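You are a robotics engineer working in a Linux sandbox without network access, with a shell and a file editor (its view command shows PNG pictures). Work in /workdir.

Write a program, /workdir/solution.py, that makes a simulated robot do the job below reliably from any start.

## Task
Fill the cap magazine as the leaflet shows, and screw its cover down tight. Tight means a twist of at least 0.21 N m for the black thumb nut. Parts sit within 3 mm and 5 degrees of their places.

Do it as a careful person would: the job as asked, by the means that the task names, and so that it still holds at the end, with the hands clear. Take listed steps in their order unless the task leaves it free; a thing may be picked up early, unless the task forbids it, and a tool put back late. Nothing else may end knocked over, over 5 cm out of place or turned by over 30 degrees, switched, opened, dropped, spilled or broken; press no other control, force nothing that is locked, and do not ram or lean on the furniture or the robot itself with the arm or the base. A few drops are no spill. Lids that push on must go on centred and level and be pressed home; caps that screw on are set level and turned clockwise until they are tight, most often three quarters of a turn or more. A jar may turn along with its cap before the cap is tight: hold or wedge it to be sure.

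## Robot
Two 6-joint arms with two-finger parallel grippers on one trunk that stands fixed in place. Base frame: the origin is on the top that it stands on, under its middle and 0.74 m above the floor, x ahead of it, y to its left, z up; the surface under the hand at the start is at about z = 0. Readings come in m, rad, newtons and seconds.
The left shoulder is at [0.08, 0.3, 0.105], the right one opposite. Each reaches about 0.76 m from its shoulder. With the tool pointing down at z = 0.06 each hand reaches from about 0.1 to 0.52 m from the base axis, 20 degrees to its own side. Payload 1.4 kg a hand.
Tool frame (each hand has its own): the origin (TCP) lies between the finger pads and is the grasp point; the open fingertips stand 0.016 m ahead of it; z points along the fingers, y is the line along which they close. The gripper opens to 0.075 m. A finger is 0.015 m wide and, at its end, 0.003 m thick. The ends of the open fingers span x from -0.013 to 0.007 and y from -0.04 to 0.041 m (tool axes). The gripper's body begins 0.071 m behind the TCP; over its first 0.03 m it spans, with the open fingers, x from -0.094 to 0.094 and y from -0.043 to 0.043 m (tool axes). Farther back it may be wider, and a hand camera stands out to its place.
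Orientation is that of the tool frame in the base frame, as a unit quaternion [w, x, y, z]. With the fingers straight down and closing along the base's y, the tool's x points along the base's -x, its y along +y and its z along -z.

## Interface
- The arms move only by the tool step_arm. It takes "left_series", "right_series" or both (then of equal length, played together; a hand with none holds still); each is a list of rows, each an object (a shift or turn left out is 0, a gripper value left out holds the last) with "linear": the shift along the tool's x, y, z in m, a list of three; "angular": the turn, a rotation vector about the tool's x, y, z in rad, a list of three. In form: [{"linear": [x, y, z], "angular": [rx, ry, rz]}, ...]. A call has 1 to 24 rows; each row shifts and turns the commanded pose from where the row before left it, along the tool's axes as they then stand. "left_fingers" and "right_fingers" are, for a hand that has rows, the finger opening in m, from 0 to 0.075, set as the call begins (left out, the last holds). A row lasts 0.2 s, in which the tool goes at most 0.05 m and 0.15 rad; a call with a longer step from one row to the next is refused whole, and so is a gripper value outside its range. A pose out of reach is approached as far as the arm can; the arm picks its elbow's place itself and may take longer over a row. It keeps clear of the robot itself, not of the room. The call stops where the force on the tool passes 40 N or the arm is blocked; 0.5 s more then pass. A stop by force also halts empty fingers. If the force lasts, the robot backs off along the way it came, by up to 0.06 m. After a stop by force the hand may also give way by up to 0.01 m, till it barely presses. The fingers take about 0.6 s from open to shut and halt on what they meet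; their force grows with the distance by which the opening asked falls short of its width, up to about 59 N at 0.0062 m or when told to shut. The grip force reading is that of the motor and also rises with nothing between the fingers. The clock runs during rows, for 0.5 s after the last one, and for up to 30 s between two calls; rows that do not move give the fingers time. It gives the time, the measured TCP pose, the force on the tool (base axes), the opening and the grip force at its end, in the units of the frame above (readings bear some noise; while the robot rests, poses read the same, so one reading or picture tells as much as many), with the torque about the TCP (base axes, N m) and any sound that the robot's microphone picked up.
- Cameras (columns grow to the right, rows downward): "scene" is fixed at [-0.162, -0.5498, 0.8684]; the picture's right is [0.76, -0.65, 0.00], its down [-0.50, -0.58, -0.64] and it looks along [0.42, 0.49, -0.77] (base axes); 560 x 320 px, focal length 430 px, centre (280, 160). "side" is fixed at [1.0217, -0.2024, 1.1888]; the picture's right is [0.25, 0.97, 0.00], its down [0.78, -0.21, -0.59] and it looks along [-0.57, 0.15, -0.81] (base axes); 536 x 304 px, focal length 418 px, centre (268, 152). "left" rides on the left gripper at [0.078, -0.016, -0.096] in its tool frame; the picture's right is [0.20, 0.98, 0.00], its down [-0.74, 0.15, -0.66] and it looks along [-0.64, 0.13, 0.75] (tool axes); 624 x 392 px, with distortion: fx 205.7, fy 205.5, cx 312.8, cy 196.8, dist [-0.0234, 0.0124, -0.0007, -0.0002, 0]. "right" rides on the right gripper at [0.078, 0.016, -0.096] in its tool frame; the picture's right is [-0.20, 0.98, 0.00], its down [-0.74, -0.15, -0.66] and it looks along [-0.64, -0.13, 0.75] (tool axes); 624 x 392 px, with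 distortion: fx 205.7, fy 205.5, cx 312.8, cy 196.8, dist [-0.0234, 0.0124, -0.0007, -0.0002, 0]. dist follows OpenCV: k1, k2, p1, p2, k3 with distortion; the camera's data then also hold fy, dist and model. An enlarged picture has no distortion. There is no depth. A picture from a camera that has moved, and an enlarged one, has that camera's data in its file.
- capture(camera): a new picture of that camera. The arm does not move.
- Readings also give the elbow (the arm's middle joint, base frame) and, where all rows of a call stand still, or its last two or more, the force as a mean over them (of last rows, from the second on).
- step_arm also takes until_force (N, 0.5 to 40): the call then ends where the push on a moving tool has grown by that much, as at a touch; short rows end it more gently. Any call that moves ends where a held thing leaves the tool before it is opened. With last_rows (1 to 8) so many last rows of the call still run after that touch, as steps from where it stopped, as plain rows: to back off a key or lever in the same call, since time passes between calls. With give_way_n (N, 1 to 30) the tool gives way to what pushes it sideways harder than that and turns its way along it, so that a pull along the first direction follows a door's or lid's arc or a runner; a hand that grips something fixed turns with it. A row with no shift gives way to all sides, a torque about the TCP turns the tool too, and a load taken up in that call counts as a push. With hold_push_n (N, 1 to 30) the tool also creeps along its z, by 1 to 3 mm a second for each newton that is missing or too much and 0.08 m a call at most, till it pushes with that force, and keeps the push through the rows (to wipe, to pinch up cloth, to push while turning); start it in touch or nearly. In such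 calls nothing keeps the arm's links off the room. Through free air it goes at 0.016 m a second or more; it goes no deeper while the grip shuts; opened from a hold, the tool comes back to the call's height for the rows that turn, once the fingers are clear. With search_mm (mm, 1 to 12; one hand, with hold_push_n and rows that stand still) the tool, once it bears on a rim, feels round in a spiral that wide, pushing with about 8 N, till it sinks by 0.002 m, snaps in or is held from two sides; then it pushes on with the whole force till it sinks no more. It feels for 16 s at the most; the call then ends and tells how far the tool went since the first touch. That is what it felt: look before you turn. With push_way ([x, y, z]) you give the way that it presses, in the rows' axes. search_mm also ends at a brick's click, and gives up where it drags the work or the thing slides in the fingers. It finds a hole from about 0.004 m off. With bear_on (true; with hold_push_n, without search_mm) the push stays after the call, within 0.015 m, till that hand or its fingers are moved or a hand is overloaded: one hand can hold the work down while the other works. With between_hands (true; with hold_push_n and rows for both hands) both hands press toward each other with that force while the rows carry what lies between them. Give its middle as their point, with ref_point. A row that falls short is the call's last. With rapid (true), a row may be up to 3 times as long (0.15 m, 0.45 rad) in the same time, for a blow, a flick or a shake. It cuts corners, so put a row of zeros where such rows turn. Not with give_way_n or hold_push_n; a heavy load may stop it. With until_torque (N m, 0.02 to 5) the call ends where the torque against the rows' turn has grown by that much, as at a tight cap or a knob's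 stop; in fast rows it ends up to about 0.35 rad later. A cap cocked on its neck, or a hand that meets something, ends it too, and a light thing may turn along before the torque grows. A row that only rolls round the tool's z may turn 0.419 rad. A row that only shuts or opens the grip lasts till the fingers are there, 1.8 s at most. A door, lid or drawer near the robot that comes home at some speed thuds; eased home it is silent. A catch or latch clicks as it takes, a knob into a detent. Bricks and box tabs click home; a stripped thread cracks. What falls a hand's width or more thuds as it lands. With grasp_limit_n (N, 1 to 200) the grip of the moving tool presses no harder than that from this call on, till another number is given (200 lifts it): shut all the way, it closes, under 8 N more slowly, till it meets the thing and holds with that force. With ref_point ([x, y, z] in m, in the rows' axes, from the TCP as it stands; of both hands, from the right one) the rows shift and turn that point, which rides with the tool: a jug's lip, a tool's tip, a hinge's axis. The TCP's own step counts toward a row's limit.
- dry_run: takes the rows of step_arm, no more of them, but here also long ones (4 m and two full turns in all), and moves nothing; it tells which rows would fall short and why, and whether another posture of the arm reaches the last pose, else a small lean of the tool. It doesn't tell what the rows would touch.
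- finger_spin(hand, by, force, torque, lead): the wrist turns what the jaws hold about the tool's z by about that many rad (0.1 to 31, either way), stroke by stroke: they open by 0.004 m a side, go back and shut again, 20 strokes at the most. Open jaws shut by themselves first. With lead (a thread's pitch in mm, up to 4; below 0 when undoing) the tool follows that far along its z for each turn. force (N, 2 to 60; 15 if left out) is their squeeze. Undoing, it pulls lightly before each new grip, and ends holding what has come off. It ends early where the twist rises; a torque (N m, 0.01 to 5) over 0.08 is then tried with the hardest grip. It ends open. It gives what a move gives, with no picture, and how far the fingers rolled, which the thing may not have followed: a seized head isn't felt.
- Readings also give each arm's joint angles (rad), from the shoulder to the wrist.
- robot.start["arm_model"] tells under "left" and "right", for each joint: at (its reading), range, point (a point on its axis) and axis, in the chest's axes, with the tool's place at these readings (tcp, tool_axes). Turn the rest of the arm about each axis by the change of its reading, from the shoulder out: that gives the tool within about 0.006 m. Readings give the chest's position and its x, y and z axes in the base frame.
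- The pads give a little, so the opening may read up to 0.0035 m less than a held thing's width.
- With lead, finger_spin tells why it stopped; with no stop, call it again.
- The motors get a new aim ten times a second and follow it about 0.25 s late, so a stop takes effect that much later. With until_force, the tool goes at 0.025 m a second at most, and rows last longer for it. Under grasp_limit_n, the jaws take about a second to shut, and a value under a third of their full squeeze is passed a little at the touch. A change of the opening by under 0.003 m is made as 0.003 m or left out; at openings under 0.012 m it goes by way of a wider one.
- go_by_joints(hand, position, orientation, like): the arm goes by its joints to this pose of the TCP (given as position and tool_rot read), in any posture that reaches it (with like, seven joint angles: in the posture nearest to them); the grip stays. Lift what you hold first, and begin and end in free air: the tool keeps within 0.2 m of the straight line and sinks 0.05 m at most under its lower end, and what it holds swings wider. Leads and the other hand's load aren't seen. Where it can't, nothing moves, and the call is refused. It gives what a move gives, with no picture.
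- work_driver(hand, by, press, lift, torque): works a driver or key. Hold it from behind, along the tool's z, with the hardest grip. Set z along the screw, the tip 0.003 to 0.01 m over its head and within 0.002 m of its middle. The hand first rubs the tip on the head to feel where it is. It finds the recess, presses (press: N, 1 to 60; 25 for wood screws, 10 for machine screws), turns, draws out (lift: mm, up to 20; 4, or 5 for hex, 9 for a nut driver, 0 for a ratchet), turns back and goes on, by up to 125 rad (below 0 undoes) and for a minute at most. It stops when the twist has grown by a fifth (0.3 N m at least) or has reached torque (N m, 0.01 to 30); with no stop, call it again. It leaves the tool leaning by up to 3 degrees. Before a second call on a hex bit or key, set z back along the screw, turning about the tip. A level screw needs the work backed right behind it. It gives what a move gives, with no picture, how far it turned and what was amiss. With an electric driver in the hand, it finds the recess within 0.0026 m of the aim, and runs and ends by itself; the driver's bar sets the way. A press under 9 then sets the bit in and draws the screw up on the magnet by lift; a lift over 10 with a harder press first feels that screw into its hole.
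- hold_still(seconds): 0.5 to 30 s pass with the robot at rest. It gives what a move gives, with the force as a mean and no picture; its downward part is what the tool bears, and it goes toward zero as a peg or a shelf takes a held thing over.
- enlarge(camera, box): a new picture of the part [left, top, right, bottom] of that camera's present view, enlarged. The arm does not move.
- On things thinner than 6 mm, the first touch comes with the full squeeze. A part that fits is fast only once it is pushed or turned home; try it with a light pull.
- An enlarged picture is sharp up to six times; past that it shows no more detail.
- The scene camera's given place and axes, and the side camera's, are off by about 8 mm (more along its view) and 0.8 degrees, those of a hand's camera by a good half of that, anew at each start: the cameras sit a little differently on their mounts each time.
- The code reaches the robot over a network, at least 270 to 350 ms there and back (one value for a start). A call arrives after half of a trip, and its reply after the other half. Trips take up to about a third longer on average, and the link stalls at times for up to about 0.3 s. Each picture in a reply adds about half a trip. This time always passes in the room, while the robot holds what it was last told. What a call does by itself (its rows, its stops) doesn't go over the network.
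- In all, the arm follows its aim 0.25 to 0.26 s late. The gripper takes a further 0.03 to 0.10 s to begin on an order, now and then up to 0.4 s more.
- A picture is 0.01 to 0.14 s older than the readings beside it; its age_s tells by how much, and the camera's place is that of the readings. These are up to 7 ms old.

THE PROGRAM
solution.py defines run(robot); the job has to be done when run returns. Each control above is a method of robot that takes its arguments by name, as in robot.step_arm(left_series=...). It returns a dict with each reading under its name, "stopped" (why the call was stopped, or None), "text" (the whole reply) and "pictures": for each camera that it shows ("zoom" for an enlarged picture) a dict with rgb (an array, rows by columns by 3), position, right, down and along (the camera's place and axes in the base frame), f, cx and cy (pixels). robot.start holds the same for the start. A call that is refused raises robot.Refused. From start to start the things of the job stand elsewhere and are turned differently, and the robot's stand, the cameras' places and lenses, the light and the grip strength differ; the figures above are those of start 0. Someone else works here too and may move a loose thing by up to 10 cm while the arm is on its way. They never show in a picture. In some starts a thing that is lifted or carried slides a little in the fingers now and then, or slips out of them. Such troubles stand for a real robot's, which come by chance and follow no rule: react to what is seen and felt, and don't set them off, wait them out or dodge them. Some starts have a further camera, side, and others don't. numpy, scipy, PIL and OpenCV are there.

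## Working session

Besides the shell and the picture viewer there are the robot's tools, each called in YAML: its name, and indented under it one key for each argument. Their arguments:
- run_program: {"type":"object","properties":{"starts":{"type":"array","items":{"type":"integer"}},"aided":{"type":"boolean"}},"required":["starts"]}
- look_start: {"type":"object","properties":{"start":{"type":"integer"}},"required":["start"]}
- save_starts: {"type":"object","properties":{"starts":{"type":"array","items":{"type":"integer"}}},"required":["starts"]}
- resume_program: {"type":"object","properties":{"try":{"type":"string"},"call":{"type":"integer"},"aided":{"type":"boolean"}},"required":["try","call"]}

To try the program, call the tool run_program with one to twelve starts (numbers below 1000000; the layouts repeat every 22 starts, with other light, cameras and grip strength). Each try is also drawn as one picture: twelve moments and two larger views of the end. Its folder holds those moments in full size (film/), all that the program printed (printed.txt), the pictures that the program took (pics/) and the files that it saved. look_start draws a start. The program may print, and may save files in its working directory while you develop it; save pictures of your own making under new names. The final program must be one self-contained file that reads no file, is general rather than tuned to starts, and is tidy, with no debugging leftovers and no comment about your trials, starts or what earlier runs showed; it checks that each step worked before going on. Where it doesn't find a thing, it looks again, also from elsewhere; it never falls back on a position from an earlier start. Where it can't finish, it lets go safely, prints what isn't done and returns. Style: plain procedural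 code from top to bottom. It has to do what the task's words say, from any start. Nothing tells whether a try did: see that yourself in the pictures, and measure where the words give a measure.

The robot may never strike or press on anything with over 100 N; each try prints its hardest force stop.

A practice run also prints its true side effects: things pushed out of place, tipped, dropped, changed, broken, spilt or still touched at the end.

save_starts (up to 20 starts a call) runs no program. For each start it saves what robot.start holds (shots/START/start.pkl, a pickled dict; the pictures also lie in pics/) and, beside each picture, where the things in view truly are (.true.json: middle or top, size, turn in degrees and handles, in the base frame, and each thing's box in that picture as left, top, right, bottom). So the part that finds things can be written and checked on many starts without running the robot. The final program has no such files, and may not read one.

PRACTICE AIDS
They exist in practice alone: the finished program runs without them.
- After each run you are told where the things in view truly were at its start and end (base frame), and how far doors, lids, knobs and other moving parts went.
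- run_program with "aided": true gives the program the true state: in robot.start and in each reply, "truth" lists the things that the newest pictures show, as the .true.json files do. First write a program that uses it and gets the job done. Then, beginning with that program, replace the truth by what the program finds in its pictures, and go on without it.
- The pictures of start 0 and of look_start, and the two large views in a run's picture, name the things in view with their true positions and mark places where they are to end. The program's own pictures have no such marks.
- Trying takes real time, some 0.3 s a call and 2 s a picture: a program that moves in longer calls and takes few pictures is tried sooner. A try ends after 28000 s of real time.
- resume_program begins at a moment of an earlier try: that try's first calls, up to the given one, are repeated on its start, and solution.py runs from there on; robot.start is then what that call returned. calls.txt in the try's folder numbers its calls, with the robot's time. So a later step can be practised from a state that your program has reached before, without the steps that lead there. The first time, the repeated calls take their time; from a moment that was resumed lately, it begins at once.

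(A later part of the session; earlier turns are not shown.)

View /tmp/m.png

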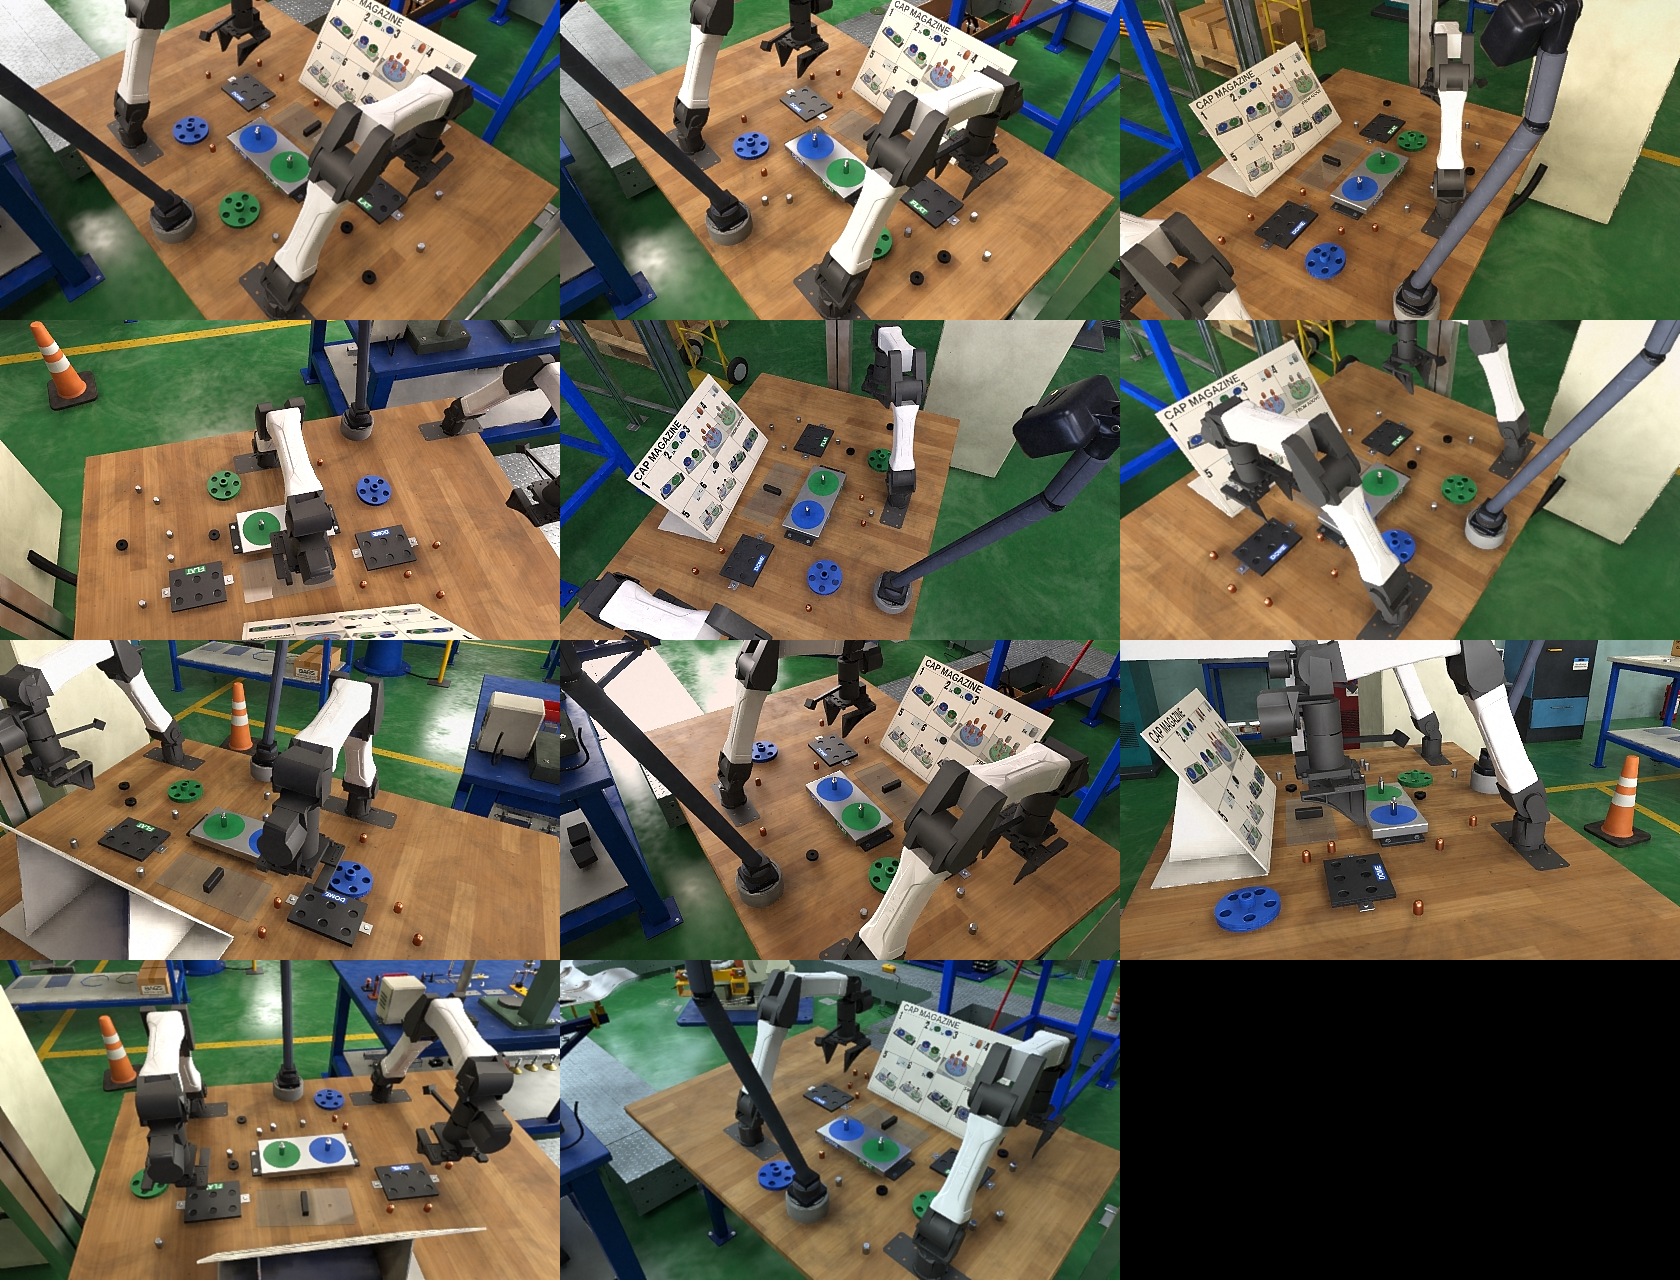

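```bash
cd /workdir; python3 -c "import matplotlib; print(matplotlib.__version__)"; python3 -c "import cv2, scipy, numpy; print(cv2.__version__, scipy.__version__, numpy.__version__)"; pip list 2>/dev/null | head -50; which gcc g++; cat > /tmp/lay.py <<'EOF'
import pickle, numpy as np, json, glob, cv2
tiles=[]
for s in range(22):
    d=pickle.load(open(f'shots/{s}/start.pkl','rb'))
    th={}
    for f in glob.glob(f'shots/{s}/pics/*.true.json'):
        for t in json.load(open(f))['things']:
            th[(t['name'],tuple(t['centre']))]=t
    im=np.full((300,420,3),255,np.uint8)
    def P(x,y): return (int(210-y*280),int(260-x*280))
    for y in(.3,-.3):
        cv2.circle(im,P(.06,y),10,(0,0,0),1); cv2.circle(im,P(.06,y),int(.5*280),(200,200,200),1)
    cv2.circle(im,P(0,0),10,(0,0,0),1)
    cnt={}
    for t in th.values():
        n=t['name'];c=t['centre'];cnt[n]=cnt.get(n,0)+1
        col={'blue drum':(255,0,0),'green drum':(0,160,0),'domed weld cap':(0,100,255),'flat weld cap':(128,128,128),'black thumb nut':(0,0,0)}.get(n)
        if col: cv2.circle(im,P(*c[:2]),max(2,int(t['size'][0]*140)),col,-1)
        else:
            a=np.radians(t['yaw']);u=np.array([np.cos(a),np.sin(a)]);v=np.array([-u[1],u[0]])
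            pts=[P(*(np.array(c[:2])+i*u*t['size'][0]/2+j*v*t['size'][1]/2)) for i,j in((1,1),(1,-1),(-1,-1),(-1,1))]
            cv2.polylines(im,[np.array(pts)],True,(200,0,200),1)
    for h in('left','right'): cv2.drawMarker(im,P(*d[h+'_position'][:2]),(0,0,255),0,8)
    cv2.putText(im,str(s),(5,20),0,.7,(0,0,0),2); cv2.rectangle(im,(0,0),(419,299),(0,0,0),1)
    tiles.append(im)
    print(s,cnt, list(d['pictures']), [ (t['centre'],t['yaw']) for t in th.values() if 'cover' in t['name'] or 'leaf' in t['name']], set(t['tilt'] for t in th.values()), set((t['name'][:5],tuple(t['size'])) for t in th.values()) if s%7==0 else '')
tiles+= [tiles[0]*0]*2
cv2.imwrite('/tmp/m.png',np.vstack([np.hstack(tiles[i*4:i*4+4]) for i in range(6)]))
EOF
python3 /tmp/lay.py
```

```text
4.12.0 1.16.1 2.3.5
0 {'blue drum': 1, 'domed weld cap': 5, 'green drum': 1, 'flat weld cap': 4, 'clear magazine cover': 1, 'black thumb nut': 2, 'leaflet': 1} ['scene', 'right', 'left', 'side'] [([0.443, 0.005, 0.013], -89.0), ([0.654, -0.025, 0.133], -90.0)] {0} {('clear', (0.23, 0.104, 0.026)), ('blue ', (0.096, 0.096, 0.03)), ('domed', (0.016, 0.016, 0.023)), ('flat ', (0.016, 0.016, 0.023)), ('leafl', (0.42, 0.193, 0.265)), ('black', (0.03, 0.03, 0.015)), ('green', (0.096, 0.096, 0.03))}
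1 {'blue drum': 1, 'domed weld cap': 5, 'green drum': 1, 'flat weld cap': 5, 'clear magazine cover': 1, 'black thumb nut': 2, 'leaflet': 1} ['scene', 'right', 'left', 'side'] [([0.464, 0.017, 0.013], -82.0), ([0.654, 0.0, 0.133], -92.0)] {0} 
2 {'blue drum': 1, 'domed weld cap': 5, 'green drum': 1, 'flat weld cap': 5, 'clear magazine cover': 1, 'black thumb nut': 2} ['scene', 'right', 'left', 'side'] [([0.452, -0.312, 0.013], -90.0)] {0} 
3 {'blue drum': 1, 'domed weld cap': 5, 'green drum': 1, 'flat weld cap': 5, 'clear magazine cover': 1, 'black thumb nut': 2, 'leaflet': 1} ['scene', 'right', 'left', 'side'] [([0.428, -0.321, 0.013], -91.0), ([0.641, -0.249, 0.133], -96.0)] {0} 
4 {'blue drum': 1, 'domed weld cap': 5, 'green drum': 1, 'flat weld cap': 5, 'clear magazine cover': 1, 'black thumb nut': 2} ['scene', 'right', 'left', 'side'] [([0.449, -0.19, 0.013], -93.0)] {0} 
5 {'blue drum': 1, 'domed weld cap': 5, 'green drum': 1, 'flat weld cap': 5, 'clear magazine cover': 1, 'black thumb nut': 2, 'leaflet': 1} ['scene', 'right', 'left', 'side'] [([0.429, 0.09, 0.013], -88.0), ([0.641, 0.127, 0.133], -91.0)] {0} 
6 {'blue drum': 1, 'domed weld cap': 5, 'green drum': 1, 'flat weld cap': 5, 'clear magazine cover': 1, 'black thumb nut': 2, 'leaflet': 1} ['scene', 'right', 'left', 'side'] [([0.446, 0.102, 0.013], -90.0), ([0.627, -0.007, 0.133], -93.0)] {0} 
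7 {'blue drum': 1, 'domed weld cap': 5, 'green drum': 1, 'flat weld cap': 5, 'clear magazine cover': 1, 'black thumb nut': 2, 'leaflet': 1} ['scene', 'right', 'left', 'side'] [([0.449, 0.098, 0.013], -91.0), ([0.648, 0.075, 0.133], -88.0)] {0} {('clear', (0.23, 0.104, 0.026)), ('blue ', (0.096, 0.096, 0.03)), ('domed', (0.016, 0.016, 0.023)), ('flat ', (0.016, 0.016, 0.023)), ('leafl', (0.42, 0.193, 0.265)), ('black', (0.03, 0.03, 0.015)), ('green', (0.096, 0.096, 0.03))}
8 {'blue drum': 1, 'domed weld cap': 5, 'green drum': 1, 'flat weld cap': 5, 'clear magazine cover': 1, 'black thumb nut': 2, 'leaflet': 1} ['scene', 'right', 'left', 'side'] [([0.473, 0.075, 0.013], -91.0), ([0.647, 0.075, 0.133], -92.0)] {0} 
9 {'blue drum': 1, 'domed weld cap': 5, 'green drum': 1, 'flat weld cap': 5, 'clear magazine cover': 1, 'black thumb nut': 2, 'leaflet': 1} ['scene', 'right', 'left', 'side'] [([0.452, -0.028, 0.013], -96.0), ([0.644, -0.026, 0.133], -90.0)] {0} 
10 {'blue drum': 1, 'domed weld cap': 5, 'green drum': 1, 'flat weld cap': 5, 'clear magazine cover': 1, 'black thumb nut': 2, 'leaflet': 1} ['scene', 'right', 'left', 'side'] [([0.376, 0.058, 0.013], -91.0), ([0.573, 0.026, 0.133], -93.0)] {0} 
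11 {'blue drum': 1, 'domed weld cap': 5, 'green drum': 1, 'flat weld cap': 5, 'clear magazine cover': 1, 'black thumb nut': 2, 'leaflet': 1} ['scene', 'right', 'left', 'side'] [([0.434, 0.024, 0.013], -82.0), ([0.619, -0.047, 0.133], -89.0)] {0} 
12 {'blue drum': 1, 'domed weld cap': 4, 'green drum': 1, 'flat weld cap': 5, 'clear magazine cover': 1, 'black thumb nut': 2, 'leaflet': 1} ['scene', 'right', 'left', 'side'] [([0.392, -0.05, 0.013], -100.0), ([0.594, -0.003, 0.133], -86.0)] {0} 
13 {'blue drum': 1, 'domed weld cap': 5, 'green drum': 1, 'flat weld cap': 4, 'clear magazine cover': 1, 'black thumb nut': 2, 'leaflet': 1} ['scene', 'right', 'left', 'side'] [([0.46, -0.311, 0.013], -92.0), ([0.662, -0.283, 0.133], -88.0)] {0} 
14 {'blue drum': 1, 'domed weld cap': 5, 'green drum': 1, 'flat weld cap': 5, 'clear magazine cover': 1, 'black thumb nut': 2, 'leaflet': 1} ['scene', 'right', 'left', 'side'] [([0.441, 0.115, 0.013], -88.0), ([0.641, 0.063, 0.133], -91.0)] {0} {('clear', (0.23, 0.104, 0.026)), ('blue ', (0.096, 0.096, 0.03)), ('domed', (0.016, 0.016, 0.023)), ('flat ', (0.016, 0.016, 0.023)), ('leafl', (0.42, 0.193, 0.265)), ('black', (0.03, 0.03, 0.015)), ('green', (0.096, 0.096, 0.03))}
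15 {'blue drum': 1, 'domed weld cap': 5, 'green drum': 1, 'flat weld cap': 5, 'clear magazine cover': 1, 'black thumb nut': 2, 'leaflet': 1} ['scene', 'right', 'left', 'side'] [([0.45, 0.1, 0.013], -90.0), ([0.634, 0.086, 0.133], -95.0)] {0} 
16 {'blue drum': 1, 'domed weld cap': 4, 'green drum': 1, 'flat weld cap': 5, 'clear magazine cover': 1, 'black thumb nut': 2, 'leaflet': 1} ['scene', 'right', 'left', 'side'] [([0.448, 0.103, 0.013], -92.0), ([0.647, 0.11, 0.133], -85.0)] {0} 
17 {'blue drum': 1, 'domed weld cap': 4, 'green drum': 1, 'flat weld cap': 5, 'clear magazine cover': 1, 'black thumb nut': 2, 'leaflet': 1} ['scene', 'right', 'left', 'side'] [([0.471, 0.0, 0.013], -89.0), ([0.651, -0.001, 0.133], -88.0)] {0} 
18 {'blue drum': 1, 'domed weld cap': 3, 'green drum': 1, 'flat weld cap': 5, 'clear magazine cover': 1, 'black thumb nut': 2, 'leaflet': 1} ['scene', 'right', 'left', 'side'] [([0.428, -0.321, 0.013], -95.0), ([0.648, -0.326, 0.133], -93.0)] {0} 
19 {'blue drum': 1, 'domed weld cap': 5, 'green drum': 1, 'flat weld cap': 5, 'clear magazine cover': 1, 'black thumb nut': 2, 'leaflet': 1} ['scene', 'right', 'left', 'side'] [([0.467, -0.01, 0.013], -88.0), ([0.649, 0.0, 0.133], -90.0)] {0} 
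20 {'blue drum': 1, 'domed weld cap': 5, 'green drum': 1, 'flat weld cap': 5, 'clear magazine cover': 1, 'black thumb nut': 2, 'leaflet': 1} ['scene', 'right', 'left', 'side'] [([0.432, 0.121, 0.013], -97.0), ([0.656, 0.102, 0.133], -89.0)] {0} 
21 {'blue drum': 1, 'domed weld cap': 5, 'green drum': 1, 'flat weld cap': 5, 'clear magazine cover': 1, 'black thumb nut': 2, 'leaflet': 1} ['scene', 'right', 'left', 'side'] [([0.453, -0.018, 0.013], -93.0), ([0.65, -0.019, 0.133], -93.0)] {0} {('clear', (0.23, 0.104, 0.026)), ('blue ', (0.096, 0.096, 0.03)), ('domed', (0.016, 0.016, 0.023)), ('flat ', (0.016, 0.016, 0.023)), ('leafl', (0.42, 0.193, 0.265)), ('black', (0.03, 0.03, 0.015)), ('green', (0.096, 0.096, 0.03))}Traceback (most recent call last):
  File "<string>", line 1, in <module>
    import matplotlib; print(matplotlib.__version__)
    ^^^^^^^^^^^^^^^^^
ModuleNotFoundError: No module named 'matplotlib'
which: no gcc in (/usr/local/sbin:/usr/local/bin:/usr/sbin:/usr/bin:/sbin:/bin)
which: no g++ in (/usr/local/sbin:/usr/local/bin:/usr/sbin:/usr/bin:/sbin:/bin)
```

View /tmp/m.png

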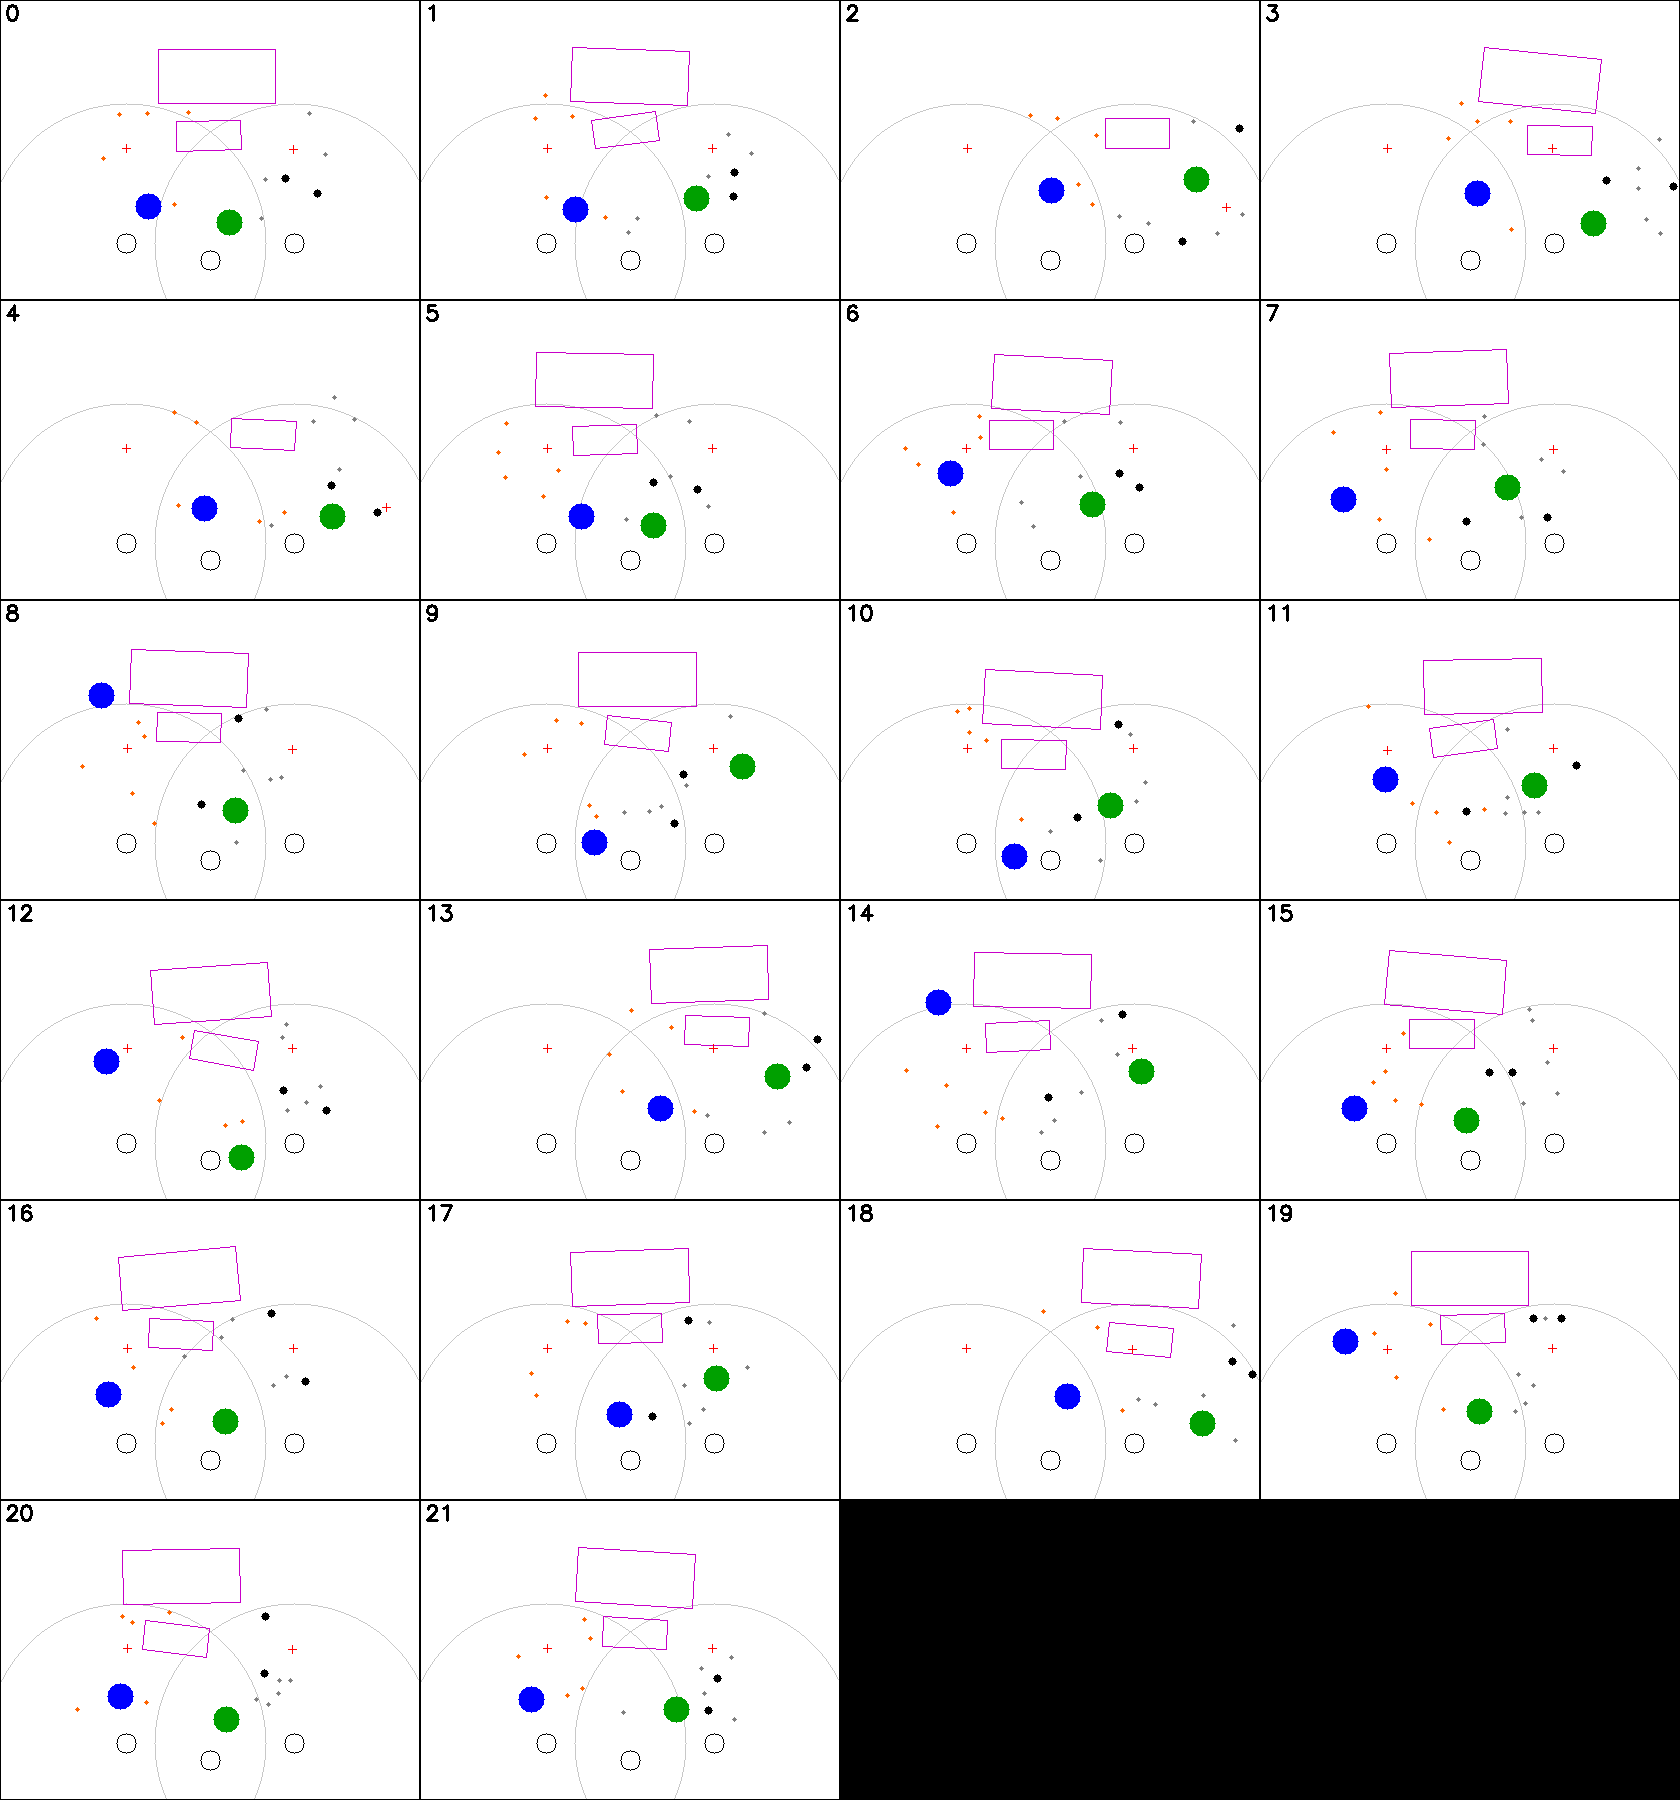

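```bash
cd /workdir; cat > solution.py <<'EOF'
import numpy as np, pickle, os, time
from PIL import Image
def run(robot):
    s = robot.start
    print(os.getcwd(), [k for k in dir(robot) if not k.startswith('_')])
    robot.enlarge(camera='scene', box=[50,40,230,220])
    robot.enlarge(camera='scene', box=[130,70,220,140])
    robot.enlarge(camera='scene', box=[130,110,220,180])
    robot.enlarge(camera='scene', box=[70,110,160,200])
    robot.enlarge(camera='scene', box=[200,135,300,225])
    t=time.time()
    r=robot.step_arm(left_series=[{'linear':[0,0,-0.02]}]*3)
    print(time.time()-t)
    for k,v in r.items():
        if k!='pictures': print(k, v)
    print({k:{a:b for a,b in v.items() if a!='rgb'} for k,v in r['pictures'].items()})
    t=time.time()
    r=robot.capture(camera='left')
    print(time.time()-t)
    for k,v in r.items():
        if k!='pictures': print(k, v)
    r=robot.dry_run(left_series=[{'linear':[0,0,-0.5]}])
    print(r)
    r=robot.hold_still(seconds=0.5)
    print(r)
    r=robot.go_by_joints(hand='left',position=[0.3,0.2,0.2],orientation=[0,0,1,0])
    print(r)
EOF
```

```text
(no output)
```

run_program:
  starts: [4]

```text
start 4: the program crashed; ended at 7 s after 10 calls; force stops 0; side effects: none; picture: runs/004_start4/film.png
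truly, at the start (base frame, m): blue drum middle [0.185, 0.019, 0.015], turned -98.0 degrees; domed weld cap middle [0.491, 0.047, 0.011], turned 148.0 degrees; domed weld cap middle [0.171, -0.265, 0.011], turned 150.0 degrees; domed weld cap middle [0.137, -0.178, 0.011], turned -24.0 degrees; domed weld cap middle [0.527, 0.126, 0.011], turned 111.0 degrees; domed weld cap middle [0.193, 0.111, 0.011], turned -1.0 degrees; green drum middle [0.154, -0.436, 0.015], turned -107.0 degrees; flat weld cap middle [0.325, -0.463, 0.011], turned -39.0 degrees; flat weld cap middle [0.124, -0.218, 0.011], turned 90.0 degrees; flat weld cap middle [0.502, -0.516, 0.011], turned 96.0 degrees; flat weld cap middle [0.58, -0.446, 0.011], turned 63.0 degrees; flat weld cap middle [0.493, -0.371, 0.011], turned -85.0 degrees; clear magazine cover middle [0.449, -0.19, 0.013], turned -93.0 degrees; black thumb nut middle [0.267, -0.434, 0.008], turned 23.0 degrees; black thumb nut middle [0.169, -0.598, 0.008], turned -2.0 degrees
truly, at the end (base frame, m): blue drum middle [0.185, 0.019, 0.015], turned -98.0 degrees; domed weld cap middle [0.491, 0.047, 0.011], turned 148.0 degrees; domed weld cap middle [0.171, -0.265, 0.011], turned 150.0 degrees; domed weld cap middle [0.137, -0.178, 0.011], turned -24.0 degrees; domed weld cap middle [0.527, 0.126, 0.011], turned 111.0 degrees; domed weld cap middle [0.193, 0.111, 0.011], turned -1.0 degrees; green drum middle [0.154, -0.436, 0.015], turned -107.0 degrees; flat weld cap middle [0.325, -0.463, 0.011], turned -39.0 degrees; flat weld cap middle [0.124, -0.218, 0.011], turned 90.0 degrees; flat weld cap middle [0.502, -0.516, 0.011], turned 96.0 degrees; flat weld cap middle [0.58, -0.446, 0.011], turned 63.0 degrees;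 flat weld cap middle [0.493, -0.371, 0.011], turned -85.0 degrees; clear magazine cover middle [0.449, -0.19, 0.013], turned -93.0 degrees; black thumb nut middle [0.267, -0.434, 0.008], turned 23.0 degrees; black thumb nut middle [0.169, -0.598, 0.008], turned -2.0 degrees
ould fall short': 'row 1 (row 1: joint 4 at its end (1 is at the shoulder); short by 0.499 m and 0.0 rad; no clear posture reaches the last pose from here)', 'pictures': {}}
{'stopped': None, 'text': 't: 6.0\nleft_position: [0.3977, 0.2966, 0.15]\nleft_tool_rot: [-0.002, 0.0, 1.0, -0.002]\nleft_force: [-1.5, -0.1, -0.9]\nleft_mean force: [-0.66, -0.23, -0.57]\nleft_wrist_torque: [-0.02, -0.03, 0.0]\nleft_opening: 0.075\nleft_gripper_force: 0.2\nleft_joint angles: [0.007, 0.45, 0.0, 1.171, 1.524, 1.567, 0.007]\nleft_elbow: [0.195, 0.2991, 0.3428]\nright_position: [0.1883, -0.6301, 0.1177]\nright_tool_rot: [0.0, 0.002, 1.0, -0.01]\nright_force: [0.7, 0.1, -0.7]\nright_mean force: [-0.34, -0.24, -0.16]\nright_wrist_torque: [-0.01, 0.01, 0.01]\nright_opening: 0.075\nright_gripper_force: 0.1\nright_joint angles: [-1.086, 0.374, 0.0, 1.41, 1.342, 1.58, -1.082]\nright_elbow: [0.1139, -0.403, 0.3511]\nchest position: [-0.0001, 0.0002, 0.1049]\nchest axes: [[1.0, 0.0, 0.0], [0.0, 1.0, 0.0], [0.0, 0.0, 1.0]]', 't': 6.0, 'left_position': [0.3977, 0.2966, 0.15], 'left_tool_rot': [-0.002, 0.0, 1.0, -0.002], 'left_force': [-1.5, -0.1, -0.9], 'left_mean force': [-0.66, -0.23, -0.57], 'left_wrist_torque': [-0.02, -0.03, 0.0], 'left_opening': 0.075, 'left_gripper_force': 0.2, 'left_joint angles': [0.007, 0.45, 0.0, 1.171, 1.524, 1.567, 0.007], 'left_elbow': [0.195, 0.2991, 0.3428], 'right_position': [0.1883, -0.6301, 0.1177], 'right_tool_rot': [0.0, 0.002, 1.0, -0.01], 'right_force': [0.7, 0.1, -0.7], 'right_mean force':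 [-0.34, -0.24, -0.16], 'right_wrist_torque': [-0.01, 0.01, 0.01], 'right_opening': 0.075, 'right_gripper_force': 0.1, 'right_joint angles': [-1.086, 0.374, 0.0, 1.41, 1.342, 1.58, -1.082], 'right_elbow': [0.1139, -0.403, 0.3511], 'chest position': [-0.0001, 0.0002, 0.1049], 'chest axes': [[1.0, 0.0, 0.0], [0.0, 1.0, 0.0], [0.0, 0.0, 1.0]], 'pictures': {}}
Traceback (most recent call last):
  File "solution.py", line 26, in run
    r=robot.go_by_joints(hand='left',position=[0.3,0.2,0.2],orientation=[0,0,1,0])
Refused: it found no way there; nothing moved
```

```bash
cd /workdir; ls runs runs/004_start4/pics; cat runs/004_start4/calls.txt; cut -c1-1200 runs/004_start4/printed.txt | head -90; python3 -c "
from PIL import Image
import numpy as np
ims=[Image.open(f'runs/004_start4/pics/00{i}_zoom.png') for i in (1,2,3,4,5)]
print([i.size for i in ims])
M=Image.new('RGB',(1700,700))
x=0
for k,i in enumerate(ims):
    M.paste(i,((k%3)*560,(k//3)*340))
M.save('/tmp/m.png')"
```

```text
runs:
001_start0
004_start4

runs/004_start4/pics:
000_left.json
000_left.png
000_right.json
000_right.png
000_scene.json
000_scene.png
000_side.json
000_side.png
001_zoom.json
001_zoom.png
002_zoom.json
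002_zoom.png
003_zoom.json
003_zoom.png
004_zoom.json
004_zoom.png
005_zoom.json
005_zoom.png
007_left.json
007_left.png
1 0.2 s enlarge
2 0.7 s enlarge
3 1.2 s enlarge
4 1.7 s enlarge
5 2.2 s enlarge
6 3.9 s step_arm
7 4.2 s capture
8 4.7 s dry_run
9 6.0 s hold_still
/workdir/runs/004_start4 ['Refused', 'start']
0.7425987720489502
stopped None
text t: 3.9
left_position: [0.3976, 0.2967, 0.15]
left_tool_rot: [-0.002, 0.0, 1.0, -0.002]
left_force: [-1.1, 0.1, -0.9]
left_wrist_torque: [0.0, -0.01, 0.02]
left_opening: 0.075
left_gripper_force: 0.0
left_joint angles: [0.007, 0.45, 0.0, 1.171, 1.524, 1.567, 0.007]
left_elbow: [0.195, 0.2991, 0.3428]
left hand out of reach, approached as far as the arm can: row 3 (row 3: joint 4 at its end (1 is at the shoulder); short by 0.022 m and 0.0 rad)
right_position: [0.1883, -0.6301, 0.1177]
right_tool_rot: [0.0, 0.002, 1.0, -0.01]
right_force: [-0.1, -0.4, -0.6]
right_wrist_torque: [0.01, -0.02, 0.02]
right_opening: 0.075
right_gripper_force: 0.0
right_joint angles: [-1.086, 0.374, 0.0, 1.41, 1.342, 1.58, -1.082]
right_elbow: [0.1139, -0.403, 0.3511]
left joints allow a turn about the tool's z of: [2.094, -2.094]
chest position: [-0.0001, 0.0002, 0.1049]
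chest axes: [[1.0, 0.0, 0.0], [0.0, 1.0, 0.0], [0.0, 0.0, 1.0]]
t 3.9
left_position [0.3976, 0.2967, 0.15]
left_tool_rot [-0.002, 0.0, 1.0, -0.002]
left_force [-1.1, 0.1, -0.9]
left_wrist_torque [0.0, -0.01, 0.02]
left_opening 0.075
left_gripper_force 0.0
left_joint angles [0.007, 0.45, 0.0, 1.171, 1.524, 1.567, 0.007]
left_elbow [0.195, 0.2991, 0.3428]
left hand out of reach, approached as far as the arm can row 3 (row 3: joint 4 at its end (1 is at the shoulder); short by 0.022 m and 0.0 rad)
right_position [0.1883, -0.6301, 0.1177]
right_tool_rot [0.0, 0.002, 1.0, -0.01]
right_force [-0.1, -0.4, -0.6]
right_wrist_torque [0.01, -0.02, 0.02]
right_opening 0.075
right_gripper_force 0.0
right_joint angles [-1.086, 0.374, 0.0, 1.41, 1.342, 1.58, -1.082]
right_elbow [0.1139, -0.403, 0.3511]
left joints allow a turn about the tool's z of [2.094, -2.094]
chest position [-0.0001, 0.0002, 0.1049]
chest axes [[1.0, 0.0, 0.0], [0.0, 1.0, 0.0], [0.0, 0.0, 1.0]]
{}
0.7342748641967773
stopped None
text taken
taken 
{'stopped': None, 'text': 'left hand would fall short: row 1 (row 1: joint 4 at its end (1 is at the shoulder); short by 0.499 m and 0.0 rad; no clear posture reaches the last pose from here)', 'left hand would fall short': 'row 1 (row 1: joint 4 at its end (1 is at the shoulder); short by 0.499 m and 0.0 rad; no clear posture reaches the last pose from here)', 'pictures': {}}
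{'stopped': None, 'text': 't: 6.0\nleft_position: [0.3977, 0.2966, 0.15]\nleft_tool_rot: [-0.002, 0.0, 1.0, -0.002]\nleft_force: [-1.5, -0.1, -0.9]\nleft_mean force: [-0.66, -0.23, -0.57]\nleft_wrist_torque: [-0.02, -0.03, 0.0]\nleft_opening: 0.075\nleft_gripper_force: 0.2\nleft_joint angles: [0.007, 0.45, 0.0, 1.171, 1.524, 1.567, 0.007]\nleft_elbow: [0.195, 0.2991, 0.3428]\nright_position: [0.1883, -0.6301, 0.1177]\nright_tool_rot: [0.0, 0.002, 1.0, -0.01]\nright_force: [0.7, 0.1, -0.7]\nright_mean force: [-0.34, -0.24, -0.16]\nright_wrist_torque: [-0.01, 0.01, 0.01]\nright_opening: 0.075\nright_gripper_force: 0.1\nright_joint angles: [-1.086, 0.374, 0.0, 1.41, 1.342, 1.58, -1.082]\nright_elbow: [0.1139, -0.403, 0.3511]\nchest position: [-0.0001, 0.0002, 0.1049]\nchest axes: [[1.0, 0.0, 0.0], [0.0, 1.0, 0.0], [0.0, 0.0, 1.0]]', 't': 6.0, 'left_position': [0.3977, 0.2966, 0.15], 'left_tool_rot': [-0.002, 0.0, 1.0, -0.002], 'left_force': [-1.5, -0.1, -0.9], 'left_mean force': [-0.66, -0.23, -0.57], 'left_wrist_torque': [-0.02, -0.03, 0.0], 'left_opening': 0.075, 'left_gripper_force': 0.2, 'left_joint angles': [0.007, 0.45, 0.0, 1.171, 1.524, 1.567, 0.007], 'left_elbow': [0.195, 0.2
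Traceback (most recent call last):
  File "solution.py", line 26, in run
    r=robot.go_by_joints(hand='left',position=[0.3,0.2,0.2],orientation=[0,0,1,0])
Refused: it found no way there; nothing moved
[(560, 320), (560, 320), (560, 320), (560, 320), (560, 320)]
```

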